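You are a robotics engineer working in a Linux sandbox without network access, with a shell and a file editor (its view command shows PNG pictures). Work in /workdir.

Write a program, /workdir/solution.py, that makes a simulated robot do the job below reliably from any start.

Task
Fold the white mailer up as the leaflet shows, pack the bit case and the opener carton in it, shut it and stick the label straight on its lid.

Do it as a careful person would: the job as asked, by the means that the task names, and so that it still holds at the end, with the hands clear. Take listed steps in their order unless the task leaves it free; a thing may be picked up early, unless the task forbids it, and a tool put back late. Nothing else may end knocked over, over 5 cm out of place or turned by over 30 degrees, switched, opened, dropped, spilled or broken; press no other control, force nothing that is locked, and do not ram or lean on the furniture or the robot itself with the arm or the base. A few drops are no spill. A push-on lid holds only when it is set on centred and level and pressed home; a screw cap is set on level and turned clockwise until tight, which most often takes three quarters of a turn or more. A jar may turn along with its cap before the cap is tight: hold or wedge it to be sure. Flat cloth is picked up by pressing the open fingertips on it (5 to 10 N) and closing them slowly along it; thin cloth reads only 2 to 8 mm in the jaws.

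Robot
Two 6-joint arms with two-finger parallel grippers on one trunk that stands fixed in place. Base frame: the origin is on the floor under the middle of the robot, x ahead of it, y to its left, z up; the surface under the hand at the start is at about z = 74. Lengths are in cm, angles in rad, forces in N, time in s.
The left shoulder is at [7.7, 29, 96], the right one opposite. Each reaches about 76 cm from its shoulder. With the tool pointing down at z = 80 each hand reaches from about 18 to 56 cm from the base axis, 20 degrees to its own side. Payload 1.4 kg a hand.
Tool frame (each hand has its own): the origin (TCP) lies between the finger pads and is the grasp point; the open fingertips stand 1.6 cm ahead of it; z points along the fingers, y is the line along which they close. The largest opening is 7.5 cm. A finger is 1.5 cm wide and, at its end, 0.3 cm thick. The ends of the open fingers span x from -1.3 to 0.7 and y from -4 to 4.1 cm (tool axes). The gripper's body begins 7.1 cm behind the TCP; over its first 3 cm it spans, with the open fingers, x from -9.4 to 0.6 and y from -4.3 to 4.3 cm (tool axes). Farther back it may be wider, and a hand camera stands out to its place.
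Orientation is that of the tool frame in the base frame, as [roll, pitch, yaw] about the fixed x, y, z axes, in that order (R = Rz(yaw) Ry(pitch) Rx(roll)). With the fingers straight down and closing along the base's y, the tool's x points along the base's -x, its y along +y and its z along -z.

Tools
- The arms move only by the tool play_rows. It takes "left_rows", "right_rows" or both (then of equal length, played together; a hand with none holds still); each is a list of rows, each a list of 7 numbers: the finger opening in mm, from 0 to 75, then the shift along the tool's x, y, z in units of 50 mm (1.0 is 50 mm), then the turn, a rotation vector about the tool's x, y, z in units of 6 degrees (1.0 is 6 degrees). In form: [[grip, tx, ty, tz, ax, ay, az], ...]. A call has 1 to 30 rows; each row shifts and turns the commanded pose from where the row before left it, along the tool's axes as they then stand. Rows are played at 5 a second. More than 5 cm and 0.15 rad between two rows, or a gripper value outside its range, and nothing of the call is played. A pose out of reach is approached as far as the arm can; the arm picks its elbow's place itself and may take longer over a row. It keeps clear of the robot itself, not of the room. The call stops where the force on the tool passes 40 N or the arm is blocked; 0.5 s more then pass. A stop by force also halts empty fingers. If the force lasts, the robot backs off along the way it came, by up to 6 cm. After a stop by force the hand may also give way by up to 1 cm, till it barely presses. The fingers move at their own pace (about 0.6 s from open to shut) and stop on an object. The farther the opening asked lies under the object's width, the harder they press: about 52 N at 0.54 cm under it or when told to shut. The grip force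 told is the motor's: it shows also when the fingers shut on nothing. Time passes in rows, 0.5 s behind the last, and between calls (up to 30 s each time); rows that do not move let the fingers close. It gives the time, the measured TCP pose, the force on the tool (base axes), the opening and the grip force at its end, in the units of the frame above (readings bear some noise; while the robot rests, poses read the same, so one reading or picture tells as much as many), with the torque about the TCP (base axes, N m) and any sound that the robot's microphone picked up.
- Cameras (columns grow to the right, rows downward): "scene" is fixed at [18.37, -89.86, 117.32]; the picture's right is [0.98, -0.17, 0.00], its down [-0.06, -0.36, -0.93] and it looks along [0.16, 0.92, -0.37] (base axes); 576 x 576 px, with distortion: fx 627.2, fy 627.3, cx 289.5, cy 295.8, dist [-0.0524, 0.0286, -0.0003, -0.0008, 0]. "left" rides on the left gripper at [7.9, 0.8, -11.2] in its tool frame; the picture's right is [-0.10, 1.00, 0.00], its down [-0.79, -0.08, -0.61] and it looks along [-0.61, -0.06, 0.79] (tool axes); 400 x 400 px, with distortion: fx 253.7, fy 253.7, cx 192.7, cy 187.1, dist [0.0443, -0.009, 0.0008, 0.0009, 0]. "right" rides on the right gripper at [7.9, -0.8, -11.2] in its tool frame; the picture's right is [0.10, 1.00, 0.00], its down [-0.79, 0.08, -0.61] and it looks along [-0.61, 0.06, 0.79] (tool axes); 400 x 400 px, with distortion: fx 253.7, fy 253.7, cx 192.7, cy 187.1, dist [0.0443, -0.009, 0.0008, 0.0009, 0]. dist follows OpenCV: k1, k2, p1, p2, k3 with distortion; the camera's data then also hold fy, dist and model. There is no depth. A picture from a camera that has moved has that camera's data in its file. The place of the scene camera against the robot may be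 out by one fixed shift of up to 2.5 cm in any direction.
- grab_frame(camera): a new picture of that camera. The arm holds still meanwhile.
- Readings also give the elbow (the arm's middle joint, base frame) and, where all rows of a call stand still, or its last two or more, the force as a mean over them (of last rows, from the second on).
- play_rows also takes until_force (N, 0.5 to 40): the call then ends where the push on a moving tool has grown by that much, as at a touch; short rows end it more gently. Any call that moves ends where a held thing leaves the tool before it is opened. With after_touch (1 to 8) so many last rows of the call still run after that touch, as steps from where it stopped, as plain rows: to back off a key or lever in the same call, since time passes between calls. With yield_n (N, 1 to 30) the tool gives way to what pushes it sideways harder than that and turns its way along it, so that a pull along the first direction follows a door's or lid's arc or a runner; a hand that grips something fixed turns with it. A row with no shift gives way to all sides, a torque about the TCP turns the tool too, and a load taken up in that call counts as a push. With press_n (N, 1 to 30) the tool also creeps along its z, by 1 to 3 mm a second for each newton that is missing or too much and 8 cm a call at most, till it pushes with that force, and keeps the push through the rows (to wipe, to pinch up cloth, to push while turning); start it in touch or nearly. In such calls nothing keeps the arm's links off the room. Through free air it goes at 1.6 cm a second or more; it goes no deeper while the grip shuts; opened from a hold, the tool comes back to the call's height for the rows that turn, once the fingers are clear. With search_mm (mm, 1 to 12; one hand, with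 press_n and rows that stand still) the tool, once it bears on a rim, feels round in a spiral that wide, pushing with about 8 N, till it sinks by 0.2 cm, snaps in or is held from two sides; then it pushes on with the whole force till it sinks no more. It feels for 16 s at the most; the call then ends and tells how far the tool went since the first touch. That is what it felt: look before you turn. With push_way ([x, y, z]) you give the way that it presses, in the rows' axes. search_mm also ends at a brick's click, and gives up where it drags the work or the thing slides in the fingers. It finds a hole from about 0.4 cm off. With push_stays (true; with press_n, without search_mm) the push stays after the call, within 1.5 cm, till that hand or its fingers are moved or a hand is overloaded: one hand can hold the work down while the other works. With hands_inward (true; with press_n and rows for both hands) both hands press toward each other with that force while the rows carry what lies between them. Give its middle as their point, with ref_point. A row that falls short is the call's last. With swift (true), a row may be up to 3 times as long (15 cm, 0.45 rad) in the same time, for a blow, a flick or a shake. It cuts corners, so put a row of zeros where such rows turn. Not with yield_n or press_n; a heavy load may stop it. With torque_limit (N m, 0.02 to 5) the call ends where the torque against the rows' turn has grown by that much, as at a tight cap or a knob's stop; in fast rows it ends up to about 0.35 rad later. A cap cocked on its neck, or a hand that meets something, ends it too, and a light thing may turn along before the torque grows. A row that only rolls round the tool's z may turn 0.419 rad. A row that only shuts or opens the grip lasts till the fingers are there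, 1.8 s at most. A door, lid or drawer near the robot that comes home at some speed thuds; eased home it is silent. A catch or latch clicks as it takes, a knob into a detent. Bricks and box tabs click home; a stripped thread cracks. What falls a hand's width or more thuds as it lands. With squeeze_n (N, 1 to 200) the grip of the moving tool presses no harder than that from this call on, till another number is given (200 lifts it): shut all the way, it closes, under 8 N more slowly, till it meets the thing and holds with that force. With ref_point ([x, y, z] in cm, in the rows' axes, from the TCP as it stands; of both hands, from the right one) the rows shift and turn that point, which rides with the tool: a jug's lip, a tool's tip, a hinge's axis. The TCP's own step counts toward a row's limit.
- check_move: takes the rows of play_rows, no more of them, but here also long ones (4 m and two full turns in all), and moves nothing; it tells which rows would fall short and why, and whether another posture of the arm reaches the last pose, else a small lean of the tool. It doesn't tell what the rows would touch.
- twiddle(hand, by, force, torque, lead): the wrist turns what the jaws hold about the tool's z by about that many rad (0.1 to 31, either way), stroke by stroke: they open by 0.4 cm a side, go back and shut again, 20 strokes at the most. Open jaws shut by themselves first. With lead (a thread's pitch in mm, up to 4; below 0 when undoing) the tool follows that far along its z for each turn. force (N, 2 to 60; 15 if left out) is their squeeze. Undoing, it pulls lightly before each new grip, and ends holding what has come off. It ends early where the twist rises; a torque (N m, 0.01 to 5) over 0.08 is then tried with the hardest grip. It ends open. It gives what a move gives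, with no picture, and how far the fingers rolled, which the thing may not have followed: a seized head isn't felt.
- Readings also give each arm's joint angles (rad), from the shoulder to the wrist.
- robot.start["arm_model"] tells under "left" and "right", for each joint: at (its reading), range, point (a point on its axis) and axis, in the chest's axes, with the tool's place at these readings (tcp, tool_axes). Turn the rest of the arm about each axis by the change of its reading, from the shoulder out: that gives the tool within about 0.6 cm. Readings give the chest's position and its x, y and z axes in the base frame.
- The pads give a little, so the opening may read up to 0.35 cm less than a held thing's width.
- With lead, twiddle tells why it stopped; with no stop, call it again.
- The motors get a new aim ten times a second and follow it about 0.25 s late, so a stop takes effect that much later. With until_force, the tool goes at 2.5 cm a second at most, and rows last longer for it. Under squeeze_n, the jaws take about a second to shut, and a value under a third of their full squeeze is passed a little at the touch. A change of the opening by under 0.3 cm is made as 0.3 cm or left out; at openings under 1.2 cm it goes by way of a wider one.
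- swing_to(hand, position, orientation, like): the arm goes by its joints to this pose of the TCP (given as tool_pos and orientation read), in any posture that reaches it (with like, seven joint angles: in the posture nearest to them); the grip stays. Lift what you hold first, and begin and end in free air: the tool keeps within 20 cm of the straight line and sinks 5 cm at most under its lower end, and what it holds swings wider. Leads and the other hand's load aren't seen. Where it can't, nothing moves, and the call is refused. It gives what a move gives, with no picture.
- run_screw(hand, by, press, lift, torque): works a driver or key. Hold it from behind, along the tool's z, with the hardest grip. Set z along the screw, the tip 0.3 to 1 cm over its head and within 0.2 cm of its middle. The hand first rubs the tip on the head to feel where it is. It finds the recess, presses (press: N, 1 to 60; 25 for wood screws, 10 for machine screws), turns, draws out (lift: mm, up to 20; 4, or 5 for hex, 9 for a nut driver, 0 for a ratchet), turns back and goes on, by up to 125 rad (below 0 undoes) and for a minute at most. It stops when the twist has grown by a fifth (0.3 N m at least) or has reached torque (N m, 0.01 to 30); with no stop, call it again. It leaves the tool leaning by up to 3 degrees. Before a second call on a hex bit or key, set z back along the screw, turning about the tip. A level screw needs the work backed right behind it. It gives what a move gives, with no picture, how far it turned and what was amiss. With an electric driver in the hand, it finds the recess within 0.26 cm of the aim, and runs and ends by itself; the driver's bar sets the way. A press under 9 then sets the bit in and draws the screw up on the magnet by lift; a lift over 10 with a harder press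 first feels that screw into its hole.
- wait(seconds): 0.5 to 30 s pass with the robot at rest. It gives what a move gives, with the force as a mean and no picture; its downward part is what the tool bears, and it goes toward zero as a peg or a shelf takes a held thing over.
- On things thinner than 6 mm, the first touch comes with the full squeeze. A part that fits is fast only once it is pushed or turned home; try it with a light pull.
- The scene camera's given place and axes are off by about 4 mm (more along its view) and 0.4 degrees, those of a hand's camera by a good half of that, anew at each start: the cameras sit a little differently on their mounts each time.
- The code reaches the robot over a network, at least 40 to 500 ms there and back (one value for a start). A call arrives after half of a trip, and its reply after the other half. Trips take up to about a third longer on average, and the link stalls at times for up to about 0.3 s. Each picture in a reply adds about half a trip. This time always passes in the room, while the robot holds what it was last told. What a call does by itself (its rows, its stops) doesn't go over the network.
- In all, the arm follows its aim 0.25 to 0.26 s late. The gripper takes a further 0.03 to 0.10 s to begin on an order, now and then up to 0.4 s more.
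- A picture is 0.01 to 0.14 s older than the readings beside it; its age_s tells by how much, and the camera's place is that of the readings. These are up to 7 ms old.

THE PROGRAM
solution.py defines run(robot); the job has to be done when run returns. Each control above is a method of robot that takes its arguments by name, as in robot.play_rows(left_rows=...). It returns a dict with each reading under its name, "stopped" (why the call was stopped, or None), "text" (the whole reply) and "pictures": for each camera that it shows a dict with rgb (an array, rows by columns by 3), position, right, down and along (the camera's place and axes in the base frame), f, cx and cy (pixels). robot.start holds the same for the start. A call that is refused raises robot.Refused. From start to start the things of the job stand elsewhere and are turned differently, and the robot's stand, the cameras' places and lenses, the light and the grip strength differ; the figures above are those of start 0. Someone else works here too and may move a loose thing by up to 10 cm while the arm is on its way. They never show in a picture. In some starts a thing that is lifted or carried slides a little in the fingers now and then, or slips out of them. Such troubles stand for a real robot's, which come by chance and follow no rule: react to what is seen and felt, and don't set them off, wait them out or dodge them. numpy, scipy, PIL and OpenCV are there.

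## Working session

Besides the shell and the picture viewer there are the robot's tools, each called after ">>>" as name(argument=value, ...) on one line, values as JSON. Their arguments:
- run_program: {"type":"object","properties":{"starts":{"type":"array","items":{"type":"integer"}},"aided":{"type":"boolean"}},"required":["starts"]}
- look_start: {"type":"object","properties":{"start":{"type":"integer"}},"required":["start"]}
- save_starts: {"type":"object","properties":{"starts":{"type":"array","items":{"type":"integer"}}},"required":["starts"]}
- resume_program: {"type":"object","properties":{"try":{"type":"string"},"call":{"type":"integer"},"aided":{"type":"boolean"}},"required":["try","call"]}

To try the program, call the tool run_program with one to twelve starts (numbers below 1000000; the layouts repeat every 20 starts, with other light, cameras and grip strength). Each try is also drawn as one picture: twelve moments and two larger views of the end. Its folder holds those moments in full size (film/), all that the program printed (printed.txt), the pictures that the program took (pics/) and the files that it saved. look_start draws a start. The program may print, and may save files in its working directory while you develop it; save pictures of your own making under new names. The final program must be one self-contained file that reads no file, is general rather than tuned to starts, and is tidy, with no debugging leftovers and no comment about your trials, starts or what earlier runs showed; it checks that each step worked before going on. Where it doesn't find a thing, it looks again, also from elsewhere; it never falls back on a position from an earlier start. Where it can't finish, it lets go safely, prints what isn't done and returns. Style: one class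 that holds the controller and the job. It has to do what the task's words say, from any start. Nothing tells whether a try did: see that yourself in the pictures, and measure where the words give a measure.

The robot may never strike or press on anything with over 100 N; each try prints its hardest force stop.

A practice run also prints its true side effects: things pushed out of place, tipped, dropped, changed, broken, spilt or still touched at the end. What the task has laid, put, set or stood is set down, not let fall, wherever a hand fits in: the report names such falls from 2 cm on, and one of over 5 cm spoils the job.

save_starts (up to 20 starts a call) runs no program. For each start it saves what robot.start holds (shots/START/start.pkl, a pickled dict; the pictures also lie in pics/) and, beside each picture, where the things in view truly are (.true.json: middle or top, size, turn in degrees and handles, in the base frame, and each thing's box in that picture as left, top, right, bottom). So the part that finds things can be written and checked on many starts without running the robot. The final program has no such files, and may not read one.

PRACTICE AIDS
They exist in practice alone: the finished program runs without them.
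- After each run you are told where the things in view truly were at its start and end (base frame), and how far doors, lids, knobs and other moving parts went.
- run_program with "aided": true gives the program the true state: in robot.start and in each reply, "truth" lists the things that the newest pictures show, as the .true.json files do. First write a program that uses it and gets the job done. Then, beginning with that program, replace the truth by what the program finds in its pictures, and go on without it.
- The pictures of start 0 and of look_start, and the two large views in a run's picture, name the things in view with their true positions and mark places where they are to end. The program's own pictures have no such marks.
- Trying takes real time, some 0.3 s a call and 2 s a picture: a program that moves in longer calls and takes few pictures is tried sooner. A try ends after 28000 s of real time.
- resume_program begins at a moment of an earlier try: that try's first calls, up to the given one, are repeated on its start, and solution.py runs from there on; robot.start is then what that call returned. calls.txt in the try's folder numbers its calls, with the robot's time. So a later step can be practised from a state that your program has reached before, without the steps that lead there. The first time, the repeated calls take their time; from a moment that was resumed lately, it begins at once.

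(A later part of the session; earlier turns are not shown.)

View /workdir/runs/148_start214/film.png

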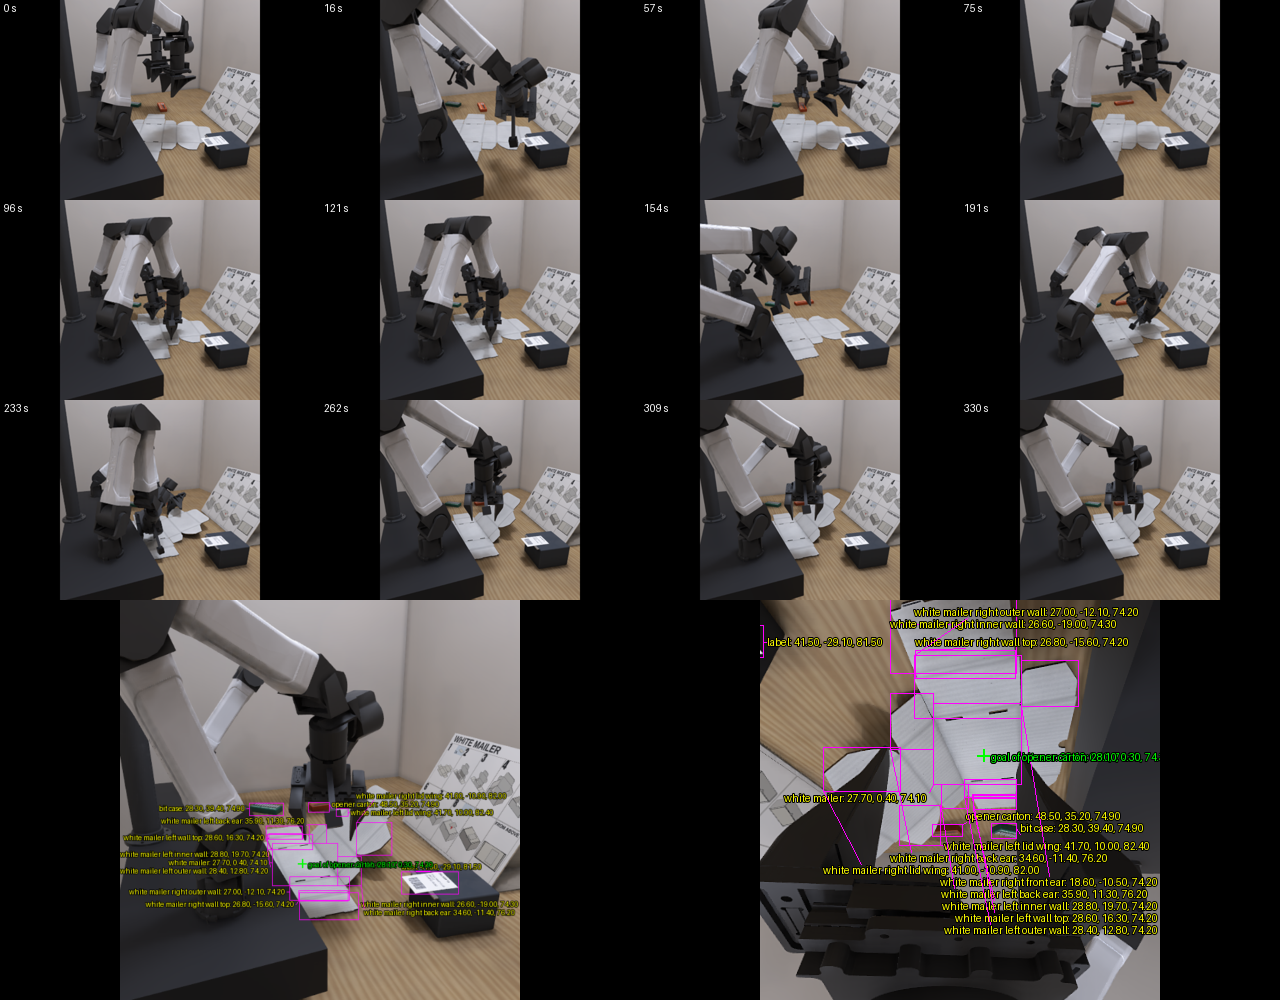

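```bash
cd /workdir && cat src/1_geometry.py | sed -n 225,393p
```

```text
    poses = {'floor': (np.eye(3), ORIGIN)}
    for name, (parent, point, direction, _) in PANELS.items():
        if parent:
            turn, shift = poses[parent]
            fold, crease = rotation(direction * np.radians(folds.get(name, 0))), point + EZ * CARD / 2
            poses[name] = turn @ fold, turn @ (crease - fold @ crease) + shift
    return poses


# ---------------------------------------------------------------- ways round the mailer

def tool(yaw=0, pitch=0, roll=0):
    """Fingers down, then rolled towards +y, pitched towards +x and turned about the vertical."""
    return rot_z(yaw) @ rot_y(-pitch) @ rot_x(roll) @ DOWN


def sided(hand, point, yaw=0, pitch=0, roll=0):
    """A way that is given for the left hand, mirrored if it is for the right."""
    side = SIDE[hand]
    return vec(*point) * (1, side, 1), tool(side * yaw, pitch, side * roll)


def shifted(way, x=0, y=0, z=0):
    return (way[0] + vec(x, y, z), *way[1:])


def pushing(way, force):
    return way[0], way[1], -force * EZ


def by_finger(way, finger, grip):
    """The way that puts the inner face of one finger (+1 or -1 along the tool's y) at this way's point."""
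    return (way[0] - way[1][:, 1] * finger * grip / 20, *way[1:])


def slope(angle):
    """Direction that rises from +X by this angle; slope(angle + 90) is a panel's inside."""
    return vec(cos(angle), 0, sin(angle))


def lid_crease(back):
    return vec(FLOOR_X, 0, CARD / 2) + WALL * slope(back)


def wing_reach(wing):
    """The y to which a fingertip on the table fits under the left wing, when that stands at this angle."""
    return 8.15 + max(0.55 / np.tan(np.radians(max(wing, 14))), 1)


def lid_lift(angle, grip=75, wing=None):
    """The left hand's lower finger under the lid, or its wing if given; the lid rises in line with the back wall."""
    radius, y, pitch, tilt = (np.interp(angle, [0, 15, 30, 45, 60, 75], values) for values in (
        [11.6, 11.5, 11.5, 11.8, 12.3, 12.5], [7, 7, 7, 6.8, 6.6, 6.5],
        [112, 105, 92, 78, 60, 45], [-22, -18, -14, -10, -4, 0]))
    if wing is not None:
        radius, y, tilt = 11.6, wing_reach(wing), -22
    point = vec(FLOOR_X, y, CARD / 2) + radius * slope(angle)
    return by_finger((point, rot_y(90 - angle) @ tool(-90, pitch) @ rot_x(tilt)), 1, grip)


def lid_pinch(back, lid, force=0):
    """The left hand's pinch on the lid; both angles are taken from the table."""
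    return pushing((lid_crease(back) + 6.2 * slope(lid) + 6.5 * EY, rot_y(90 - lid) @ tool(-90, 45)), force)


def back_push(angle, force=0, off=0.5):
    """The right fingertips on the outside of the back wall."""
    point = vec(FLOOR_X, -2.5, CARD / 2) + 5.2 * slope(angle) - off * slope(angle + 90)
    return point, tool(90, 22, 12) if off < 2 else tool(80, 30, 10), force * vec(-0.25, 0, -0.97)


def front_push(angle, force=0, radius=5.0):
    """The right fingertips on the outside of the front wall."""
    point = vec(-FLOOR_X, -3.5, CARD / 2) + radius * slope(180 - angle) + 0.5 * slope(270 - angle)
    axes = tool(90, np.interp(angle, [25, 110], [25, 38]), np.interp(angle, [25, 80, 150], [-36, -20, -10]))
    return point, axes, force * vec(0.36, 0, -0.93)


def front_pinch(angle, force=0, radius=3.2, pitch=35, y=-4.5):
    """The right hand's pinch on the front wall."""
    point = vec(-FLOOR_X, y, CARD / 2) + radius * slope(180 - angle)
    return pushing((point, rot_y(angle - 90) @ tool(90, pitch)), force)


def side_pinch(hand, z=3.0, force=0, y=9.0, roll=0):
    """A pinch from above on the hand's own double side wall."""
    return pushing((vec(-1, SIDE[hand] * y, z), rot_x(SIDE[hand] * roll) @ tool(0, 33)), force)


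def ear_point(hand, wall, angle, upright):
    """A point just outside the end of an ear of the 'front' or 'back' wall."""
    ear = f'{hand} {wall} ear'
    turn, shift = panel_poses({wall: upright, ear: angle})[ear]
    return turn @ (7.4 if wall == 'back' else -7.4, SIDE[hand] * 12.6, -0.6) + shift


def flap_push(hand, y, z, roll, pitch=0, grip=0):
    """The finger farther from the box under or against the long side flap."""
    side = SIDE[hand]
    return by_finger((vec(-1, side * y, z), rot_x(side * roll) @ tool(0, pitch)), side, grip)


def palm_press(hand, z, force=0):
    """The fingers slant down on both sides of the side wall, so that the palm between them meets its top."""
    return pushing((vec(3, SIDE[hand] * 9, z), tool(0, 44)), force)


def astride(hand, inner, outer):
    """The way and the grip that put the fingertips at these (y, z) on both sides of a side wall."""
    span, middle = np.subtract(outer, inner), np.add(inner, outer) / 2
    roll = np.degrees(np.arctan2(span[1], span[0]))
    return side_pinch(hand, middle[1], y=middle[0], roll=roll), 10 * np.hypot(*span)


def tuck_pinch(back, lid, tuck, radius=2.2, y=-3.5):
    """The right hand's pinch on the tuck flap."""
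    point = lid_crease(back) + LID * slope(lid) + radius * slope(lid + tuck) + y * EY
    return point, rot_y(90 - lid - tuck) @ tool(90, 46)


def wing_pinch(hand, back, lid, wing, depth=1.8, aside=0, along=5.3):
    """A pinch on the hand's own lid wing."""
    side = SIDE[hand]
    point = lid_crease(back) + along * slope(lid) + depth * sin(wing) * slope(lid + 90)
    point[1] = side * (8.15 + aside + depth * cos(wing))
    return point, rot_y(-lid) @ rot_x(side * (wing - 90)) @ tool(0, -3)


def wing_clamp(hand, back, lid, y, over, grip=None):
    """The way and the grip with one finger behind the lid and one on its wing, `over` above the lid."""
    side, skew = SIDE[hand], np.interp(lid, [80, 115], [12, 0])
    if grip is None:
        grip = 10 * ((8.15 - y) * sin(skew) + (over + 0.2) * cos(skew))
    finger = lid_crease(back) + 4.8 * slope(lid) + over * slope(lid + 90) + side * y * EY
    across = cos(skew) * slope(lid + 90) - side * sin(skew) * EY
    return (finger - grip / 20 * across, rot_y(90 - lid) @ rot_z(side * skew) @ tool(-90 * side, 73)), grip


def lid_push(back, lid, force=0, off=0.6):
    """The left fingertips on the outside of the lid."""
    point = lid_crease(back) + 8 * slope(lid) - off * slope(lid + 90) + 1.2 * EY
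    return pushing((point, tool(-90, 45)), force)


def tuck_push(back, lid, tuck, radius=3.8):
    """The right fingertips on the outside of the tuck flap."""
    angle = lid + tuck
    off = np.interp(angle, [180, 250], [0.6, 0.45])
    point = lid_crease(back) + LID * slope(lid) + radius * slope(angle) - off * slope(angle + 90) - 1.2 * EY
    return point, rot_y(-np.interp(angle, [190, 240], [0, 15])) @ tool(90, 45)


def lid_touch(hand, x, y=0, z=0, force=0):
    """The fingertips on the shut lid, this far from the middle of the label's place."""
    return pushing((LABEL_PLACE + (x, y, z + 0.4), tool(-90 * SIDE[hand], 46)), force)


def label_axes(droop, skew):
    """Fingers along +X, closing up and down, then turned by skew and pointed down by droop."""
    return rot_y(droop) @ rot_z(skew) @ np.array([EY, EZ, EX]).T


def label_way(hold, height):
    """The way, this high over the lid, that puts the label's far end in its place; hold is the grip's frame on it."""
    end = SIZES['label'][0] / 2
    x = end - np.sqrt((end - hold[0]) ** 2 - min(height, (end - hold[0]) * sin(LABEL_SLANT)) ** 2)
    return LABEL_PLACE + (x, hold[1], height), label_axes(LABEL_SLANT, hold[2])
```

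```bash
cd /workdir && ls runs/141_start224 runs/141_start229; head -c 1500 runs/141_start229/calls.txt; grep -n "Trying" runs/14[01]_start*/printed.txt | cut -c1-160
```

```text
runs/141_start224:
calls.txt
film
film.png
pics
printed.txt
solution.py

runs/141_start229:
calls.txt
film
film.png
pics
printed.txt
solution.py
1 0.1 s grab_frame
2 0.3 s grab_frame
3 0.5 s grab_frame
4 2.3 s play_rows
5 2.4 s grab_frame
6 2.6 s grab_frame
7 5.8 s play_rows
8 5.9 s grab_frame
9 6.1 s grab_frame
10 6.3 s grab_frame
11 9.5 s play_rows
12 9.6 s grab_frame
13 9.8 s grab_frame
14 11.6 s play_rows
15 11.7 s grab_frame
16 11.9 s grab_frame
17 15.3 s play_rows
18 15.4 s grab_frame
19 15.6 s grab_frame
20 21.9 s play_rows
21 22.1 s grab_frame
22 24.6 s play_rows
23 24.8 s grab_frame
24 27.3 s play_rows
25 27.5 s grab_frame
26 30.7 s play_rows
27 30.9 s grab_frame
28 34.3 s play_rows
29 34.4 s grab_frame
30 37.0 s play_rows
31 37.2 s grab_frame
32 39.8 s play_rows
33 39.9 s grab_frame
34 42.7 s play_rows
35 43.9 s play_rows
36 46.2 s play_rows
37 46.3 s grab_frame
38 47.5 s play_rows
39 50.4 s play_rows
40 51.4 s play_rows
41 52.9 s play_rows
42 55.3 s play_rows
43 55.4 s grab_frame
44 60.5 s play_rows
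45 60.6 s grab_frame
46 63.2 s play_rows
47 63.3 s grab_frame
48 64.3 s play_rows
49 66.4 s play_rows
50 67.2 s play_rows
51 68.7 s play_rows
52 72.6 s play_rows
53 72.7 s grab_frame
54 74.3 s play_rows
55 74.5 s grab_frame
56 76.1 s play_rows
57 76.2 s grab_frame
58 81.2 s play_rows
59 81.4 s grab_frame
60 84.0 s play_rows
61 84.1 s grab_frame
62 87.3 s play_rows
63 88.3 s play_rows
64 92.0 s play_rows
65 92.1 s grab_frame
66 93.3 s play_rows
67 96.2 s play_rows
68 98.1 s play_rows
69 99.5 s play_rows
70 102.7 s play_rows
71 102.8 s grab_frame
72 103.0 s grab_frame
73 103.2 s grab_frame
74 106.1 s play_rows
75 runs/140_start212/printed.txt:1:Trying to pack the bit case: the bit case slipped from the fingers.
runs/140_start213/printed.txt:1:Trying to make room: the bit case has moved.
runs/140_start213/printed.txt:2:Trying to fold the wings: the opener carton has slid under a wing.
runs/140_start214/printed.txt:1:Trying to pack the opener carton: the opener carton has moved.
runs/140_start214/printed.txt:2:Trying to fold the wings: the opener carton has slid under a wing.
runs/140_start221/printed.txt:1:Trying to make room: the bit case has moved.
runs/141_start224/printed.txt:1:Trying to fold the front wall: the right hand missed the front wall.
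runs/141_start224/printed.txt:2:Trying to pack the bit case: the bit case has moved.
runs/141_start224/printed.txt:3:Trying to pack the bit case: the bit case has moved.
runs/141_start224/printed.txt:4:Trying to pack the bit case: the bit case has moved.
runs/141_start224/printed.txt:5:Trying to pack the bit case: the bit case has moved.
runs/141_start224/printed.txt:6:Trying to pack the bit case: the bit case has moved.
runs/141_start224/printed.txt:7:Trying to pack the bit case: the bit case has moved.
runs/141_start225/printed.txt:1:Trying to pack the bit case: the bit case slipped from the fingers.
runs/141_start225/printed.txt:2:Trying to pack the bit case: the bit case slipped from the fingers.
runs/141_start225/printed.txt:3:Trying to fold the wings: the opener carton has slid under a wing.
runs/141_start226/printed.txt:1:Trying to fold the wings: the opener carton has slid under a wing.
runs/141_start228/printed.txt:1:Trying to pack the opener carton: the opener carton slipped from the fingers.
runs/141_start229/printed.txt:1:Trying to make room: the opener carton has moved.
runs/141_start229/printed.txt:2:Trying to fold the front wall: the right hand missed the front wall.
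runs/141_start232/printed.txt:1:Trying to fold the wings: the opener carton has slid under a wing.
runs/141_start232/printed.txt:2:Trying to shut the lid: the lid does not shut.
runs/141_start232/printed.txt:3:Trying to shut the lid: the lid does not shut.
runs/141_start232/printed.txt:4:Trying to shut the lid: the lid does not shut.
runs/141_start232/printed.txt:5:Trying to shut the lid: the lid does not shut.
```

```bash
cd /workdir && cat dev/dbg.py | head -230; cat dev/ed.py; cat dev/stub_inside.py
```

```text
"""development harness: logging, checkpoints, truth for look()"""
import sys,os,re,pickle,inspect,builtins,traceback,time,copy
sys.path.insert(0,'/workdir/dev')
import job
from job import *
np.set_printoptions(suppress=True,precision=1,linewidth=220)
NAME={'front':'front wall','back':'back wall','lid':'lid','tuck':'tuck flap'}
for h in HANDS: NAME.update({f'{h} {a}':f'{h} {b}' for a,b in (('front ear','front ear'),('back ear','back ear'),('wing','lid wing'),('outer','outer wall'),('top','wall top'),('inner','inner wall'))})
SHORT={k:k.replace('left ','L').replace('right ','R').replace('front ear','fe').replace('back ear','be') for k in NAME}
KEYS='prepare clear square back front left right tuck case carton wings shut peel label rub'.split()
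PLUMB={'expect','look','dump','carry','find','survey','shoot_past_fingers','move','go','both','fly','press','set_grip','pinch','withdraw','play','g','<lambda>','log_call','clamp','wait','shoot','grip_item','route','<dictcomp>','<listcomp>'}
_log=open('log.txt','w')
def log(*a): builtins.print(*a,file=_log,flush=True)
class Count:
    def __init__(s,r): s._r=r; s.n=0; s.start=r.start; s.Refused=r.Refused; s.truth={}; s.fresh=set(); s.upd(r.start); s.clock=0
    def upd(s,r):
        s.clock=r.get('clock',0) or getattr(s,'clock',0); s.fresh=set()
        for t in r.get('truth') or []: k=t['name'].replace('white mailer ',''); s.truth[k]=t; s.fresh.add(k)
    def __getattr__(s,k):
        f=getattr(s._r,k)
        def g(**kw):
            s.n+=1; r=f(**kw); s.upd(r); return r
        return g
def true_frame(T):
    m=T['white mailer']; yaw=wrap(m['yaw']+90,180); est=[(yaw,1/0.3)]
    return vec(*m['centre'][:2],yaw)
class Dbg(MailerJob):
    use_truth=True
    def __init__(s,robot):
        super().__init__(Count(robot)); s.anchor=None; s.trace=[]; s.stage=''; s.nlook=0; s.shots=[]; s.last={}
    @property
    def aided(s): return bool(s.robot.truth)
    def true_box(s):
        T=s.robot.truth; f=true_frame(T); ys=[f[2]]; w=[1.]
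        for k in ('front wall','back wall','left outer wall','right outer wall'):
            if k in s.robot.fresh:
                a=T[k]['axis']; ys.append(f[2]+wrap(np.degrees(np.arctan2(a[1],a[0]))-f[2],90)); w.append(1.)
        f[2]=np.average(ys,weights=w); return f
    def mine(s,f):
        if s.anchor is None: return f
        t,m=s.anchor; return vec(*to_base(m,to_frame(t,(f[0],f[1],TABLE)))[:2],f[2]+m[2]-t[2])
    def true_state(s):
        T=s.robot.truth; st={k:T[v]['now'] for k,v in NAME.items() if v in T}; st.update(zip(('x','y','yaw'),s.mine(s.true_box()))); return st
    def where(s):
        for f in inspect.stack(0)[1:]:
            if f.function not in PLUMB and f.function!='where': return f'{f.function}:{f.lineno}'
    def report(s):
        if not s.aided: return ''
        st=s.true_state(); b=frame_of(st); out=[f"{SHORT[k]}{'' if NAME[k] in s.robot.fresh else '?'} {st[k]:.0f}" for k in NAME if k in st and abs(st[k]-s.last.get(k,0))>1.5]
        for k in NAME:
            if k in st and abs(st[k]-s.last.get(k,0))>1.5: s.last[k]=st[k]
        d=np.r_[to_frame(s.box,(b[0],b[1],TABLE))[:2],b[2]-s.box[2]]; tilt=s.robot.truth['white mailer']['tilt']
        for k in ITEMS:
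            if k in s.robot.fresh and s.anchor is not None and s.stage in('case','carton','wings','shut'):
                v=s.robot.truth[k]; p=np.r_[to_frame(b,to_base(s.anchor[1],to_frame(s.anchor[0],v['centre']))),wrap(v['yaw']+s.anchor[1][2]-s.anchor[0][2]-b[2]-90,180)]
                if abs(p[1])<6 and np.abs((p-s.last.get(k,99))*(1,1,1,.1)).max()>0.25: out.append(f'{k[0]}{p}'); s.last[k]=p
        if np.abs((d-s.last.get('box',ORIGIN))*(1,1,0.2)).max()>0.15 or tilt: out.append(f'box{d}'+(f't{tilt}' if tilt else '')); s.last['box']=d
        return '| '+' '.join(out) if out else ''
    def log_call(s,hands,stop=None):
        r=s.reading; t=f"{s.robot.n} [{r['clock']:.0f}] {s.where()}"
        for h in hands:
            p,R=s.tip(h); a=s.aim(h); t+=f" {h[0].upper()}{p} e{p-a[0]} F{(rot_z(-s.box[2])@r[h+'_contact_force']).round().astype(int)} o{r[h+'_opening']}"
        odd=[l[:130] for l in r['text'].split('\n') if not l.startswith(('left_','right_','chest','clock','stops so far','truth')) and 'joints allow' not in l and 'changed by as much' not in l and l.strip()]
        log(re.sub(r'\[ +','[',re.sub(r'  +',' ',t)),s.report(),*(['!!',stop] if stop else []),*odd)
        s.trace.append(dict(n=s.robot.n,stage=s.stage,where=s.where(),box=s.box.copy(),tips={h:s.tip(h,ORIGIN) for h in HANDS},open={h:s.opening(h) for h in HANDS},state=s.true_state() if s.aided else None,
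            things={k:s.robot.truth[k] for k in SIZES if k in s.robot.fresh},reading={k:v for k,v in r.items() if k not in('pictures','truth','text')}))
    def play(s,path,**o):
        stop=super().play(path,**o); s.log_call(list(path[0]),stop); return stop
    def wait(s,t): super().wait(t); s.log_call([])
    def shoot(s,c):
        shot=super().shoot(c); s.shots.append(shot); s.fresh_truth=getattr(s,'fresh_truth',set())|s.robot.fresh; return shot
    def dump(s,tag,**kw):
        slim=[{k:v for k,v in x.items() if k not in('hue','green','light')} for x in s.shots]; s.shots=[]; s.nlook+=1
        pickle.dump(dict(shots=slim,stage=s.stage,where=s.where(),hues=s.wood_hues,errors=s.errors,truth=s.true_state() if s.aided else None,fresh=s.fresh_truth,things={k:s.robot.truth.get(k) for k in SIZES},anchor=s.anchor,
            tips={h:s.tip(h,ORIGIN) for h in HANDS},open={h:s.opening(h) for h in HANDS},**kw),open(f'{tag}_{s.robot.n:03d}.pkl','wb')); s.fresh_truth=set()
    def survey(s,stations):
        s.shots=[]; cal=job.calibrate
        def spy(*a):
            out=cal(*a); log('misfits',[m['camera'][0] for m,*_ in a[0]],out[2]); return out
        job.calibrate=spy
        try: super().survey(stations)
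        finally: job.calibrate=cal; s.dump('survey',box=s.box.copy())
        if s.aided: s.anchor=(s.true_box(),s.box.copy()); log('anchor',s.anchor)
        for h in HANDS: log(h,np.degrees(s.errors[h][:6]),s.errors[h][6:]/ERROR_SPREAD[6:])
    def find(s,hand,name,near=None):
        s.shots=[]
        try:
            f=super().find(hand,name,near)
            if s.aided and name in s.robot.truth:
                t=s.robot.truth[name]; g=s.mine(vec(*t['centre'][:2],t['yaw']+90*(name=='label'))); log('found',name,f,'error',(f-g)[:2].round(2).tolist(),round(wrap(f[2]-g[2],180),1),'pictures',len(s.shots))
            return f
        finally: s.dump('find',name=name)
    def look(s,doubts=None,steady=False):
        s.shots=[]; prior=dict(s.folds,x=s.box[0],y=s.box[1],yaw=s.box[2]); fe,mo=job.fit_edges,job.match_outline; q=[]
        def spy(*a):
            out=fe(*a); q.append(f'{(np.abs(out[2])<0.7).sum()}/{len(out[2])}'); return out
        def spy2(*a):
            out=mo(*a); q.append(f'w{out[1]:.2f}'); return out
        job.fit_edges,job.match_outline=spy,spy2
        try: super().look(doubts,steady)
        finally:
            job.fit_edges,job.match_outline=fe,mo; s.dump('look',prior=prior,doubts=doubts,result=dict(s.folds,x=s.box[0],y=s.box[1],yaw=s.box[2]))
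            t=f"{s.robot.n} LOOK {s.where()} {s.box} "+' '.join(f'{SHORT[k]}{v:.0f}' for k,v in s.folds.items() if k in SHORT and abs(v-prior[k])>2.5)+' '+' '.join(q)+(f' off{s.carton_offset:.1f}' if getattr(s,'carton_offset',0) else '')
            if s.aided:
                st=s.true_state(); t+=f' ERR {s.box-frame_of(st)} '+' '.join(f'{SHORT[k]}{s.folds[k]-st[k]:+.0f}' for k in NAME if k in st and abs(s.folds[k]-st[k])>3.5)
            log(re.sub(r'\[ +','[',re.sub(r'  +',' ',t)))
    def attempt(s,name,*actions):
        def wrapped(a):
            def f():
                try: a()
                except (RuntimeError,s.robot.Refused) as e:
                    log('!!!! FAIL',name,e,[f'{x.name}:{x.lineno}' for x in traceback.extract_tb(e.__traceback__)[1:] if x.name not in PLUMB]); pickle.dump(s.trace,open('trace.pkl','wb'))
                    s.shots=[]; s.shoot('scene'); s.dump('fail'); raise
            return f
        return super().attempt(name,*map(wrapped,actions))
    def steps(s): return [x for x,k in zip(super().steps(),KEYS) if k in s.todo]
    def complete(s,name,*a):
        s.stage=KEYS[[x[0] for x in MailerJob.steps(s)].index(name)]; s.save(s.stage); return super().complete(name,*a)
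    def measure_hold(s,hold):
        s.shots=[]; out=super().measure_hold(hold); n=len(s.shots); s.dump('hold'); t=s.robot.truth.get('label'); p,R=s.tip(RIGHT,ORIGIN); F=R@label_axes(0,hold[2]).T
        log('HOLD',hold,out,'pictures',n,*(['true skew',round(np.degrees(np.arctan2(F[1,0],F[0,0]))+hold[2]-(t['yaw']+90),1),t['centre'],t['tilt'],p] if t else [])); return out
    def label_grasp(s,label):
        out=super().label_grasp(label); log('GRASP',out); return out
    def label_on_lid(s):
        try: return super().label_on_lid()
        finally:
            s.dump('done')
            if s.aided: t=s.robot.truth['label']; b=s.true_box(); log('LABEL',to_frame(b,t['centre']),round(wrap(t['yaw']+90-b[2],180),1),t['tilt'])
    def look_flat(s):
        super().look_flat(); s.shots=[]; log('FLAT',s.box,s.report())
    def save(s,name):
        d={k:v for k,v in s.__dict__.items() if k not in('robot','trace','shots','reading')}
        pickle.dump((d,s.robot.n,s.robot.truth),open(f'ck_{name}.pkl','wb')); pickle.dump(s.trace,open('trace.pkl','wb')); log('==',name,'call',s.robot.n)
    def load(s,run,name):
        d,s.robot.n,s.robot.truth=pickle.load(open(f'/workdir/runs/{run}/ck_{name}.pkl','rb')); s.robot.upd(s.robot.start); s.__dict__.update(d); s.fresh_truth=set()
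def run_stages(robot,resume=None,upto='rub',cls=Dbg,begin=None,**attrs):
    j=cls(robot); first=0
    if resume: j.load(*resume); first=KEYS.index(begin or resume[1])
    j.__dict__.update(attrs); j.todo=KEYS[first:KEYS.index(upto)+1]
    try: j.run(); j.save('end')
    except Exception as e:
        log(traceback.format_exc()[-900:]); print('CRASH',j.stage,repr(e)); pickle.dump(j.trace,open('trace.pkl','wb'))

class Watch(Dbg):
    """keeps the truth fresh with scene pictures in the named methods"""
    watch=('swing_lid',)
    def play(s,path,**o):
        stop=MailerJob.play(s,path,**o)
        if s.where().split(':')[0] in s.watch: r=s.reading; s.robot.grab_frame(camera='scene'); s.reading=r
        s.log_call(list(path[0]),stop); return stop

class WatchLabel(Dbg):
    def play(s,path,**o):
        stop=MailerJob.play(s,path,**o); on=s.where().split(':')[0] in ('lay_label',)
        if on: r=s.reading; s.robot.grab_frame(camera='left'); s.robot.grab_frame(camera='scene'); s.reading=r
        s.log_call(list(path[0]),stop)
        if on and s.aided:
            t=s.robot.truth['label']; b=s.true_box(); log('    label',to_frame(b,t['centre']),round(wrap(t['yaw']+90-b[2],180),1),t['tilt'],t['size'])
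        return stop

class Inside(Dbg):
    """logs the view from the front; may pack the case off centre"""
    shove=None
    def packing_place(s):
        f=super().packing_place()
        if s.stage=='case' and s.shove: f[:2]+=(rot_z(s.box[2])@vec(0,s.shove,0))[:2]
        return f
    def look_inside(s):
        s.shots=[]; out=super().look_inside(); true={}
        if s.aided:
            b=frame_of(s.true_state())
            for k in ITEMS:
                v=s.robot.truth[k]; true[k]=np.r_[to_frame(b,to_base(s.anchor[1],to_frame(s.anchor[0],v['centre'])))[:2]-PACKING_PLACE[:2],wrap(v['yaw']+s.anchor[1][2]-s.anchor[0][2]-b[2]-90,180)]
        s.dump('inside',box=s.box.copy(),folds=dict(s.folds),true=true); log('INSIDE',s.robot.n,{k[0]:round(float(v),2) for k,v in out.items()},'true',{k[0]:v for k,v in true.items()}); return out
def sub(f,a,b):
    f='/workdir/'+f; s=open(f).read(); assert s.count(a)==1,(f,a,s.count(a)); open(f,'w').write(s.replace(a,b))
def between(f,a,b,new):
    f='/workdir/'+f; s=open(f).read(); assert s.count(a)==1,(f,a,s.count(a)); i=s.index(a); j=s.index(b,i+1); open(f,'w').write(s[:i]+new+s[j:])
G,V,C,S='src/1_geometry.py','src/2_vision.py','src/3_control.py','src/4_steps.py'
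import sys; sys.path.insert(0,'/workdir/dev')
from dbg import *
SHOVE=[0,2.8,-2.8,0,2.2,-2.2,0,3,-3,1.2,-1.2,0]
def run(robot):
    k=int(abs(hash(tuple(robot.start['left_tool_pos'])+tuple(robot.start['right_tool_pos']))))%12
    print('shove',SHOVE[k]); run_stages(robot,cls=Inside,shove=SHOVE[k])
```

```bash
cd /workdir && cat src/2_vision.py | sed -n 330,450p; sed -n 180,224p src/1_geometry.py
```

```text
    A close view has many pixels and deep shade, and so counts less.
    """
    corners = np.vstack(mailer_corners(prior))
    depths = [((corners - shot['eye']) @ shot['axes'][:, 2]).min() for shot in shots]
    views = [(shot, table_votes(shot) * min(depth / 22, 1) ** 3) for shot, depth in zip(shots, depths) if depth > 5]
    cuts = np.cumsum([len(outline) for *_, outline in PANELS.values()])[:-1]

    def covered(state):
        points, found = np.vstack(mailer_corners(state)), []
        for shot, votes in views:
            mask = np.zeros(votes.shape, np.uint8)
            for outline in np.split((4 * project(shot, points) - 6).astype(np.int32), cuts):
                cv2.fillConvexPoly(mask, outline, 1, shift=4)
            found.append(votes[mask > 0])
        return np.concatenate(found)

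    def merit(state):
        return covered(state).sum() - 8 * sum(np.log1p(((state[name] - prior[name]) / spread) ** 2)
                                              for name, spread in spreads.items())

    def best_of(state, choices):
        others = [dict(state, **dict(zip(choices, values))) for values in itertools.product(*choices.values())]
        return max([state] + others, key=merit)

    def settled(state):
        for scale in (2, 1, 1, 0.5, 0.5, 0.25, 0.25):
            if scale >= 1:
                state = best_of(state, doubts)
            for name, spread in spreads.items():
                state = best_of(state, {name: state[name] + scale * spread * vec(-2, -1, 1, 2)})
        return state

    jumps = {'x': np.arange(-9, 10, 3), 'y': np.arange(-9, 10, 3), 'yaw': vec(-15, 0, 15)}
    far = best_of(prior, {name: prior[name] + jumps[name] for name in jumps if name in spreads})
    best = settled(prior) if far is prior else max(settled(prior), settled(far), key=merit)
    return best, (covered(best) < 0).mean()


def fit_mailer(shots, prior, doubts, steady):
    """The state that the shots show, or None if they are unclear.

    Doubts lists far angles that folds may have. A steady mailer is known to be very near its prior frame.
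    """
    def loose(name):
        side = {'front': LEFT, 'back': RIGHT}.get(name, name.split()[0])
        locked = prior['lid'] > 82 or (prior.get(f'{side} inner', 0) > 90 and 'wing' not in name)
        return name in doubts or (prior[name] and not locked)

    folds = {name: 6 for name in PANELS if loose(name)}
    spreads = {'x': 1, 'y': 1, 'yaw': 2.5, **folds}
    rough, wood = match_outline(shots, prior, folds if steady else spreads, doubts)
    prior = {name: rough[name] if name in ('x', 'y', 'yaw') or abs(rough[name] - value) > 15 else value
             for name, value in prior.items()}
    state, _, misses = fit_edges(shots, rough, prior, spreads, (0.15, 0.005), (8, 5, 3, 2))
    return state if wood < 0.2 and (np.abs(misses) < 0.7).sum() > max(40, 0.55 * len(misses)) else None


def locate_camera(shot, guess):
    """The camera's place and axes in the flat blank's frame, and their covariance; None if the fit is poor."""
    frame, _ = match_blank([shot], guess, 12, 12)
    shot = dict(shot, eye=to_frame(frame, shot['eye']) + TABLE * EZ, axes=rot_z(-frame[2]) @ shot['axes'])
    state = flat_state(ORIGIN)
    _, covariance, misses = fit_edges([shot], state, state, {}, (3, 0.15), (12, 8, 5, 3, 2, 2))
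    if (np.abs(misses) < 0.7).sum() < max(40, 0.7 * len(misses)):
        return None
    return shot['eye'] - TABLE * EZ, shot['axes'], covariance


# ---------------------------------------------------------------- calibration

SCENE_SPREAD = np.r_[[1.5] * 3, [0.01] * 3]
POSE_SCATTER = np.diag(np.r_[[0.07] * 3, [0.003] * 3] ** 2)


def camera_pose(mount, errors):
    """Place and axes of a camera, from its mount as read with a picture and the errors of what carries it."""
    if mount['camera'] == 'scene':
        return mount['eye'] + errors[:3], rotation(errors[3:]) @ mount['axes']
    tcp, axes = true_pose(mount['camera'], mount['joints'], mount['torques'], errors)
    return tcp + axes @ (mount['eye'] + errors[6:9]), axes @ rotation(errors[9:12]) @ mount['axes']


def calibrate(sightings, errors, frames):
    """The errors of the arms and cameras, and the blank's frames, that best explain the sightings.

    A sighting is (mount, index of the frame, result of locate_camera). Also returns each one's misfit.
    """
    spreads = {LEFT: ERROR_SPREAD, RIGHT: ERROR_SPREAD, 'scene': SCENE_SPREAD}
    sigma = np.concatenate(list(spreads.values()))
    cuts = np.cumsum([len(spread) for spread in spreads.values()])
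    whiteners = [np.linalg.inv(np.linalg.cholesky(seen[2] + POSE_SCATTER)) for *_, seen in sightings]

    def unpack(x):
        return dict(zip(spreads, np.split(x[:cuts[-1]] * sigma, cuts))), x[cuts[-1]:].reshape(-1, 3)

    def misfits(x):
        errors, frames = unpack(x)
        rows = []
        for (mount, index, seen), whitener in zip(sightings, whiteners):
            eye, axes = camera_pose(mount, errors[mount['camera']])
            turn = rotation_vector(rot_z(-frames[index][2]) @ axes @ seen[1].T)
            rows.append(whitener @ np.r_[to_frame(frames[index], eye) - seen[0], turn])
        return np.array(rows)

    x = np.r_[np.concatenate([errors[camera] for camera in spreads]) / sigma, np.ravel(frames)]
    pull = np.diag(np.r_[np.ones(cuts[-1]), np.full(3 * len(frames), 1e-3)])
    centre = np.r_[np.zeros(cuts[-1]), np.ravel(frames)]
    for _ in range(3):
        start, base = x, misfits(x)
        slopes = np.stack([(misfits(x + 1e-3 * unit) - base) / 1e-3 for unit in np.eye(len(x))], -1)
        weights = np.ones(len(base))
        for _ in range(10):
            weighted = (slopes * weights[:, None, None]).reshape(-1, len(x)).T
            x = start - np.linalg.solve(weighted @ slopes.reshape(-1, len(x)) + pull,
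                                        weighted @ base.ravel() + pull @ (start - centre))
            misfit = np.linalg.norm(base + slopes @ (x - start), axis=1)
            weights = 1 / (1 + (misfit / 5) ** 2) ** 2
    return *unpack(x), misfit


# ---------------------------------------------------------------- the mailer

CARD = 0.26
FLOOR_X, WALL, LID = 5.4, 6.32, 10.43
LID_TOP = WALL + CARD / 2
SIZES = {'bit case': vec(10, 4.8, 1.9), 'opener carton': vec(12.8, 4.2, 1.8), 'label': vec(8, 5.8, 0)}
LEVELS = {'bit case': CARD, 'opener carton': CARD + SIZES['bit case'][2]}    # the carton lies on the case
PACKING_PLACE = vec(0.3, -0.25, 0)
LABEL_HEIGHT, LABEL_SLANT = 7.5, 27    # how high the label lies on its feeder, and how steeply it is laid down
LABEL_PLACE = vec(0, -1.75, LID_TOP)


def mailer_panels():
    """For each panel of the flat blank: its parent, a point and the direction of its crease, its outline."""
    def whole(half):
        return np.array(half + [(x, -y) for x, y in half[::-1]])

    panels = {
        'floor': (None, None, None, whole([(-5.4, 9.33), (5.4, 9.33)])),
        'front': ('floor', vec(-5.4, 0, 0), EY, whole([(-11.6, 9), (-5.4, 9)])),
        'back': ('floor', vec(5.4, 0, 0), -EY, whole([(5.4, 9), (11.72, 9)])),
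        'lid': ('back', vec(11.72, 0, 0), -EY, whole([(11.72, 8.15), (22.15, 8.15)])),
        'tuck': ('lid', vec(22.15, 0, 0), -EY,
                 whole([(22.15, 7.75), (25.6, 7.75), (26.7, 7.45), (27.55, 6.6), (27.85, 5.5)]))}
    flaps = {
        'front ear': ('front', [(-11.45, 9), (-11.35, 11.3), (-9.95, 13.75), (-6.1, 13.75), (-5.75, 13.4),
                                (-5.75, 9)]),
        'back ear': ('back', [(5.75, 9), (5.75, 13.4), (6.1, 13.75), (9.95, 13.75), (11.4, 11.4), (11.55, 9)]),
        'wing': ('lid', [(12.05, 8.15), (12.05, 9), (12.35, 9.9), (13.1, 11), (14.4, 12.2), (16.5, 13.5),
                         (19.6, 13.5), (21.55, 8.15)]),
        'outer': ('floor', [(-5.55, 9.33), (-5.55, 15.65), (5.55, 15.65), (5.55, 9.33)]),
        'top': ('{} outer', [(-5.2, 15.65), (-5.2, 16.32), (5.2, 16.32), (5.2, 15.65)]),
        'inner': ('{} top', [(-5.2, 16.32), (-4.85, 22.25), (4.85, 22.25), (5.2, 16.32)])}
    for hand, side in SIDE.items():
        for name, (parent, outline) in flaps.items():
            panels[f'{hand} {name}'] = (parent.format(hand), vec(0, side * outline[0][1], 0), side * EX,
                                        np.array(outline)[::side] * (1, side))
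    return panels


PANELS = mailer_panels()


def panel_poses(folds):
    """For each panel, the turn and shift that take it from the flat blank to the given folds."""
```

```bash
cd /workdir && grep -n "def packed_offset" -A32 src/2_vision.py; grep -n "def shades" -A16 src/2_vision.py; grep -n "def top_view" -A12 src/2_vision.py; grep -n "def spot" -A60 src/2_vision.py | head -90; grep -h INSIDE runs/148_start*/log.txt | cut -c1-200; ls runs/148_start*/inside_*.pkl
```

```text
139:def packed_offset(shot, box, name):
140-    """How far left of its place a packed item lies in the box; if part of it is hidden, how far at least."""
141-    size, ys = SIZES[name], np.arange(-8.5, 8.5, 0.1)
142-    top = np.broadcast_arrays(np.arange(-4.5, 3, 0.1)[:, None], ys, LEVELS[name] + size[2])
143-    green = sample(shot['green'], project(shot, to_base(box, np.stack(top, -1))))
144-    seen = ys[(green > 0.45 if name == 'bit case' else green < ORANGE).sum(0) > 3]
145-    if not len(seen):
146-        return 0
147-    offset, hidden = (seen[0] + seen[-1]) / 2 - PACKING_PLACE[1], max(size[0] - 0.6 - np.ptp(seen), 0)
148-    return offset - np.clip(offset, -hidden / 2, hidden / 2)
149-
150-
151-# ---------------------------------------------------------------- fitting the mailer's edges to pictures
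152-# A state gives the box frame ('x', 'y', 'yaw') and the angle of each panel that is folded.
153-
154-def borders(outline):
155-    """Start, direction, length and outward normal of each side of a clockwise outline."""
156-    sides = np.roll(outline, -1, 0) - outline
157-    lengths = np.linalg.norm(sides, axis=1)
158-    directions = sides / lengths[:, None]
159-    return outline, directions, lengths, directions[:, ::-1] * (-1, 1)
160-
161-
162-def inside(outline, points):
163-    starts, _, _, normals = borders(outline)
164-    return (points @ normals.T <= (starts * normals).sum(1)).all(1)
165-
166-
167-def rim_samples():
168-    """Points along the panels' borders in the flat blank: place, outward normal, panel, cut edge or crease."""
169-    rows = []
170-    for index, (*_, outline) in enumerate(PANELS.values()):
171-        for start, direction, length, normal in zip(*borders(outline)):
31:def shades(rgb):
32-    """Blueness, greenness and brightness, all logarithmic. Card is bluer than the table's wood."""
33-    smooth = cv2.GaussianBlur(rgb.astype(np.float32), (0, 0), 0.7) + 2
34-    return np.log(smooth[..., 2] / smooth[..., 0]), np.log(smooth[..., 1] / smooth[..., 0]), np.log(smooth.mean(2))
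35-
36-
37-def wood_hue(shot, hue):
38-    """The hue of the table top, or None if too little of the table is in view."""
39-    xs, ys = np.arange(25, 60, 0.5), np.arange(-45, 45, 0.5)
40-    lit = top_view(shot, shot['light'], xs, ys, 0) > np.log(45)
41-    hues = top_view(shot, hue, xs, ys, 0)[lit]
42-    if len(hues) < 1000:
43-        return None
44-    return float(np.median(hues[hues < np.percentile(hues, 10) + 0.2]))
45-
46-
47-def card_votes(shot):
20:def top_view(shot, image, xs, ys, height):
21-    """The image laid on a level plane; rows follow xs and columns ys. Unseen places are 0."""
22-    points = np.stack([*np.meshgrid(xs, ys, indexing='ij'), np.full((len(xs), len(ys)), TABLE + height)], -1)
23-    pixels = project(shot, points).astype(np.float32)
24-    return cv2.remap(image.astype(np.float32), pixels[..., 0], pixels[..., 1], cv2.INTER_LINEAR)
25-
26-
27-def sample(image, pixels):
28-    return map_coordinates(image, [pixels[..., 1], pixels[..., 0]], order=1, cval=np.nan)
29-
30-
31-def shades(rgb):
32-    """Blueness, greenness and brightness, all logarithmic. Card is bluer than the table's wood."""
123:def spot(shot, name, level=0):
124-    """The frame in which the shot shows the thing, by how much its size is off, and its length; None if unseen."""
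125-    size = SIZES[name]
126-    if name == 'label':
127-        paper = (shot['hue'] > 0.2) & (shot['light'] > 0)
128-        feeder = (shot['hue'] > 0.35) & (np.abs(shot['light'] + 0.75) < 0.6)
129-        found = [patch for patch in patches(shot, paper, level, 31 if level else 9, 1) if not level
130-                 or top_view(shot, feeder, *(patch[0][:2, None] + np.arange(-7, 8)), level).mean() > 0.15]
131-    else:
132-        mask = (shot['green'] > 0.3 if name == 'bit case' else shot['green'] < ORANGE) & (shot['light'] > -1.8)
133-        found = [past_glare(shot, *block(shot, *patch, level, size[2]), size[0], level + size[2])
134-                 for patch in patches(shot, mask, level + size[2] / 2, 3, 45)]
135-    return min(((frame, np.abs(seen - size[:2]).max(), seen[0]) for frame, seen in found),
136-               key=lambda choice: choice[1], default=None)
137-
138-
139-def packed_offset(shot, box, name):
140-    """How far left of its place a packed item lies in the box; if part of it is hidden, how far at least."""
141-    size, ys = SIZES[name], np.arange(-8.5, 8.5, 0.1)
142-    top = np.broadcast_arrays(np.arange(-4.5, 3, 0.1)[:, None], ys, LEVELS[name] + size[2])
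143-    green = sample(shot['green'], project(shot, to_base(box, np.stack(top, -1))))
144-    seen = ys[(green > 0.45 if name == 'bit case' else green < ORANGE).sum(0) > 3]
145-    if not len(seen):
146-        return 0
147-    offset, hidden = (seen[0] + seen[-1]) / 2 - PACKING_PLACE[1], max(size[0] - 0.6 - np.ptp(seen), 0)
148-    return offset - np.clip(offset, -hidden / 2, hidden / 2)
149-
150-
151-# ---------------------------------------------------------------- fitting the mailer's edges to pictures
152-# A state gives the box frame ('x', 'y', 'yaw') and the angle of each panel that is folded.
153-
154-def borders(outline):
155-    """Start, direction, length and outward normal of each side of a clockwise outline."""
156-    sides = np.roll(outline, -1, 0) - outline
157-    lengths = np.linalg.norm(sides, axis=1)
158-    directions = sides / lengths[:, None]
159-    return outline, directions, lengths, directions[:, ::-1] * (-1, 1)
160-
161-
162-def inside(outline, points):
163-    starts, _, _, normals = borders(outline)
164-    return (points @ normals.T <= (starts * normals).sum(1)).all(1)
165-
166-
167-def rim_samples():
168-    """Points along the panels' borders in the flat blank: place, outward normal, panel, cut edge or crease."""
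169-    rows = []
170-    for index, (*_, outline) in enumerate(PANELS.values()):
171-        for start, direction, length, normal in zip(*borders(outline)):
172-            count = int(length / 0.55) if length > 1 else 0
173-            rows += [(*(start + direction * length * (i + 0.5) / count), *normal, index) for i in range(count)]
174-    rows = np.array([row for row in rows if row[0] > -11.5 or abs(row[1]) > 1.4])
175-    beyond = rows[:, :2] + 0.1 * rows[:, 2:4]
176-    cut = ~np.any([inside(outline, beyond) for *_, outline in PANELS.values()], axis=0)
177-    return (np.c_[rows[:, :2], np.full(len(rows), CARD / 2)], np.c_[rows[:, 2:4], np.zeros(len(rows))],
178-            rows[:, 4].astype(int), cut)
179-
180-
181-RIM_POINTS, RIM_NORMALS, RIM_PANEL, RIM_CUT = rim_samples()
182-
183-
INSIDE 402 {'b': 0.0, 'o': -0.3} true {'b': array([-0.4, -1.1, -2.3]), 'o': array([-0. ,  0. , -2.3])}
INSIDE 420 {'b': 0.0, 'o': -0.3} true {'b': array([-0.3, -1.2, -2.8]), 'o': array([ 0. , -0.1, -1.8])}
INSIDE 449 {'b': 2.85, 'o': -0.95} true {'b': array([ 0.1,  3.2, -0.7]), 'o': array([-0.3, -0.6,  1.3])}
INSIDE 464 {'b': 1.65, 'o': -2.0} true {'b': array([-0.1,  1.8, -1. ]), 'o': array([-0.3, -1.8, -0. ])}
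INSIDE 479 {'b': 0.0, 'o': -0.15} true {'b': array([ 0. ,  1.8, -1. ]), 'o': array([ 0.2,  0.3, -1. ])}
INSIDE 497 {'b': 0.0, 'o': -0.0} true {'b': array([-0.1,  1.8, -1.7]), 'o': array([ 0.2,  0.4, -0.7])}
INSIDE 400 {'b': 2.85, 'o': -0.15} true {'b': array([0.1, 3.1, 0.1]), 'o': array([-0.1,  0.2,  1.1])}
INSIDE 415 {'b': 0.65, 'o': -2.05} true {'b': array([-0.1,  1. , -0.7]), 'o': array([-0.3, -1.8,  0.3])}
INSIDE 430 {'b': 0.0, 'o': -0.2} true {'b': array([-0.1,  1. , -0.7]), 'o': array([-0.2,  0.2,  0.3])}
INSIDE 448 {'b': 0.0, 'o': -0.05} true {'b': array([-0.3,  1. , -0.1]), 'o': array([-0.3,  0.2,  0.9])}
INSIDE 427 {'b': 0.0, 'o': 0.1} true {'b': array([-0.3,  2.6, -0.6]), 'o': array([-0.2,  0.2, -0.6])}
INSIDE 445 {'b': 2.05, 'o': -0.1} true {'b': array([-0.7,  2.4,  2.7]), 'o': array([-0.4,  0.1,  1.7])}
INSIDE 470 {'b': 0.0, 'o': -0.1} true {'b': array([-0.9,  2.4,  4. ]), 'o': array([-0.6,  0.1,  3. ])}
INSIDE 488 {'b': 0.0, 'o': -0.1} true {'b': array([-1.2,  2.4,  3.9]), 'o': array([-0.9,  0.2,  2.9])}
INSIDE 402 {'b': 3.05, 'o': -0.2} true {'b': array([0.4, 3.2, 2.1]), 'o': array([0.4, 0. , 0.1])}
INSIDE 417 {'b': 1.15, 'o': -1.9} true {'b': array([0.1, 1.2, 1.7]), 'o': array([ 0. , -1.8, -0.3])}
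INSIDE 432 {'b': 0.0, 'o': -0.05} true {'b': array([0.1, 1.2, 1.4]), 'o': array([ 0.1,  0.1, -0.6])}
INSIDE 450 {'b': 0.0, 'o': 0.1} true {'b': array([-0.3,  1.4,  2.7]), 'o': array([-0.3,  0.3,  0.7])}
INSIDE 373 {'b': 0.0, 'o': -0.15} true {'b': array([-0.3, -1.6, -1.1]), 'o': array([-0.2,  0.1, -1.1])}
INSIDE 391 {'b': 0.0, 'o': -0.35} true {'b': array([-0.5, -1.5, -1.3]), 'o': array([-0.4,  0.1, -1.3])}
INSIDE 396 {'b': 0.0, 'o': -0.0} true {'b': array([-0.5,  0.6, -0.1]), 'o': array([-0.3,  0.2, -1.1])}
INSIDE 414 {'b': 0.0, 'o': -0.15} true {'b': array([-0.5,  0.6, -0.3]), 'o': array([-0.3,  0.2, -1.3])}
runs/148_start213/inside_402.pkl
runs/148_start213/inside_420.pkl
runs/148_start224/inside_449.pkl
runs/148_start224/inside_464.pkl
runs/148_start224/inside_479.pkl
runs/148_start224/inside_497.pkl
runs/148_start226/inside_400.pkl
runs/148_start226/inside_415.pkl
runs/148_start226/inside_430.pkl
runs/148_start226/inside_448.pkl
runs/148_start228/inside_427.pkl
runs/148_start228/inside_445.pkl
runs/148_start228/inside_470.pkl
runs/148_start228/inside_488.pkl
runs/148_start230/inside_402.pkl
runs/148_start230/inside_417.pkl
runs/148_start230/inside_432.pkl
runs/148_start230/inside_450.pkl
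runs/148_start231/inside_373.pkl
runs/148_start231/inside_391.pkl
runs/148_start232/inside_396.pkl
runs/148_start232/inside_414.pkl
```

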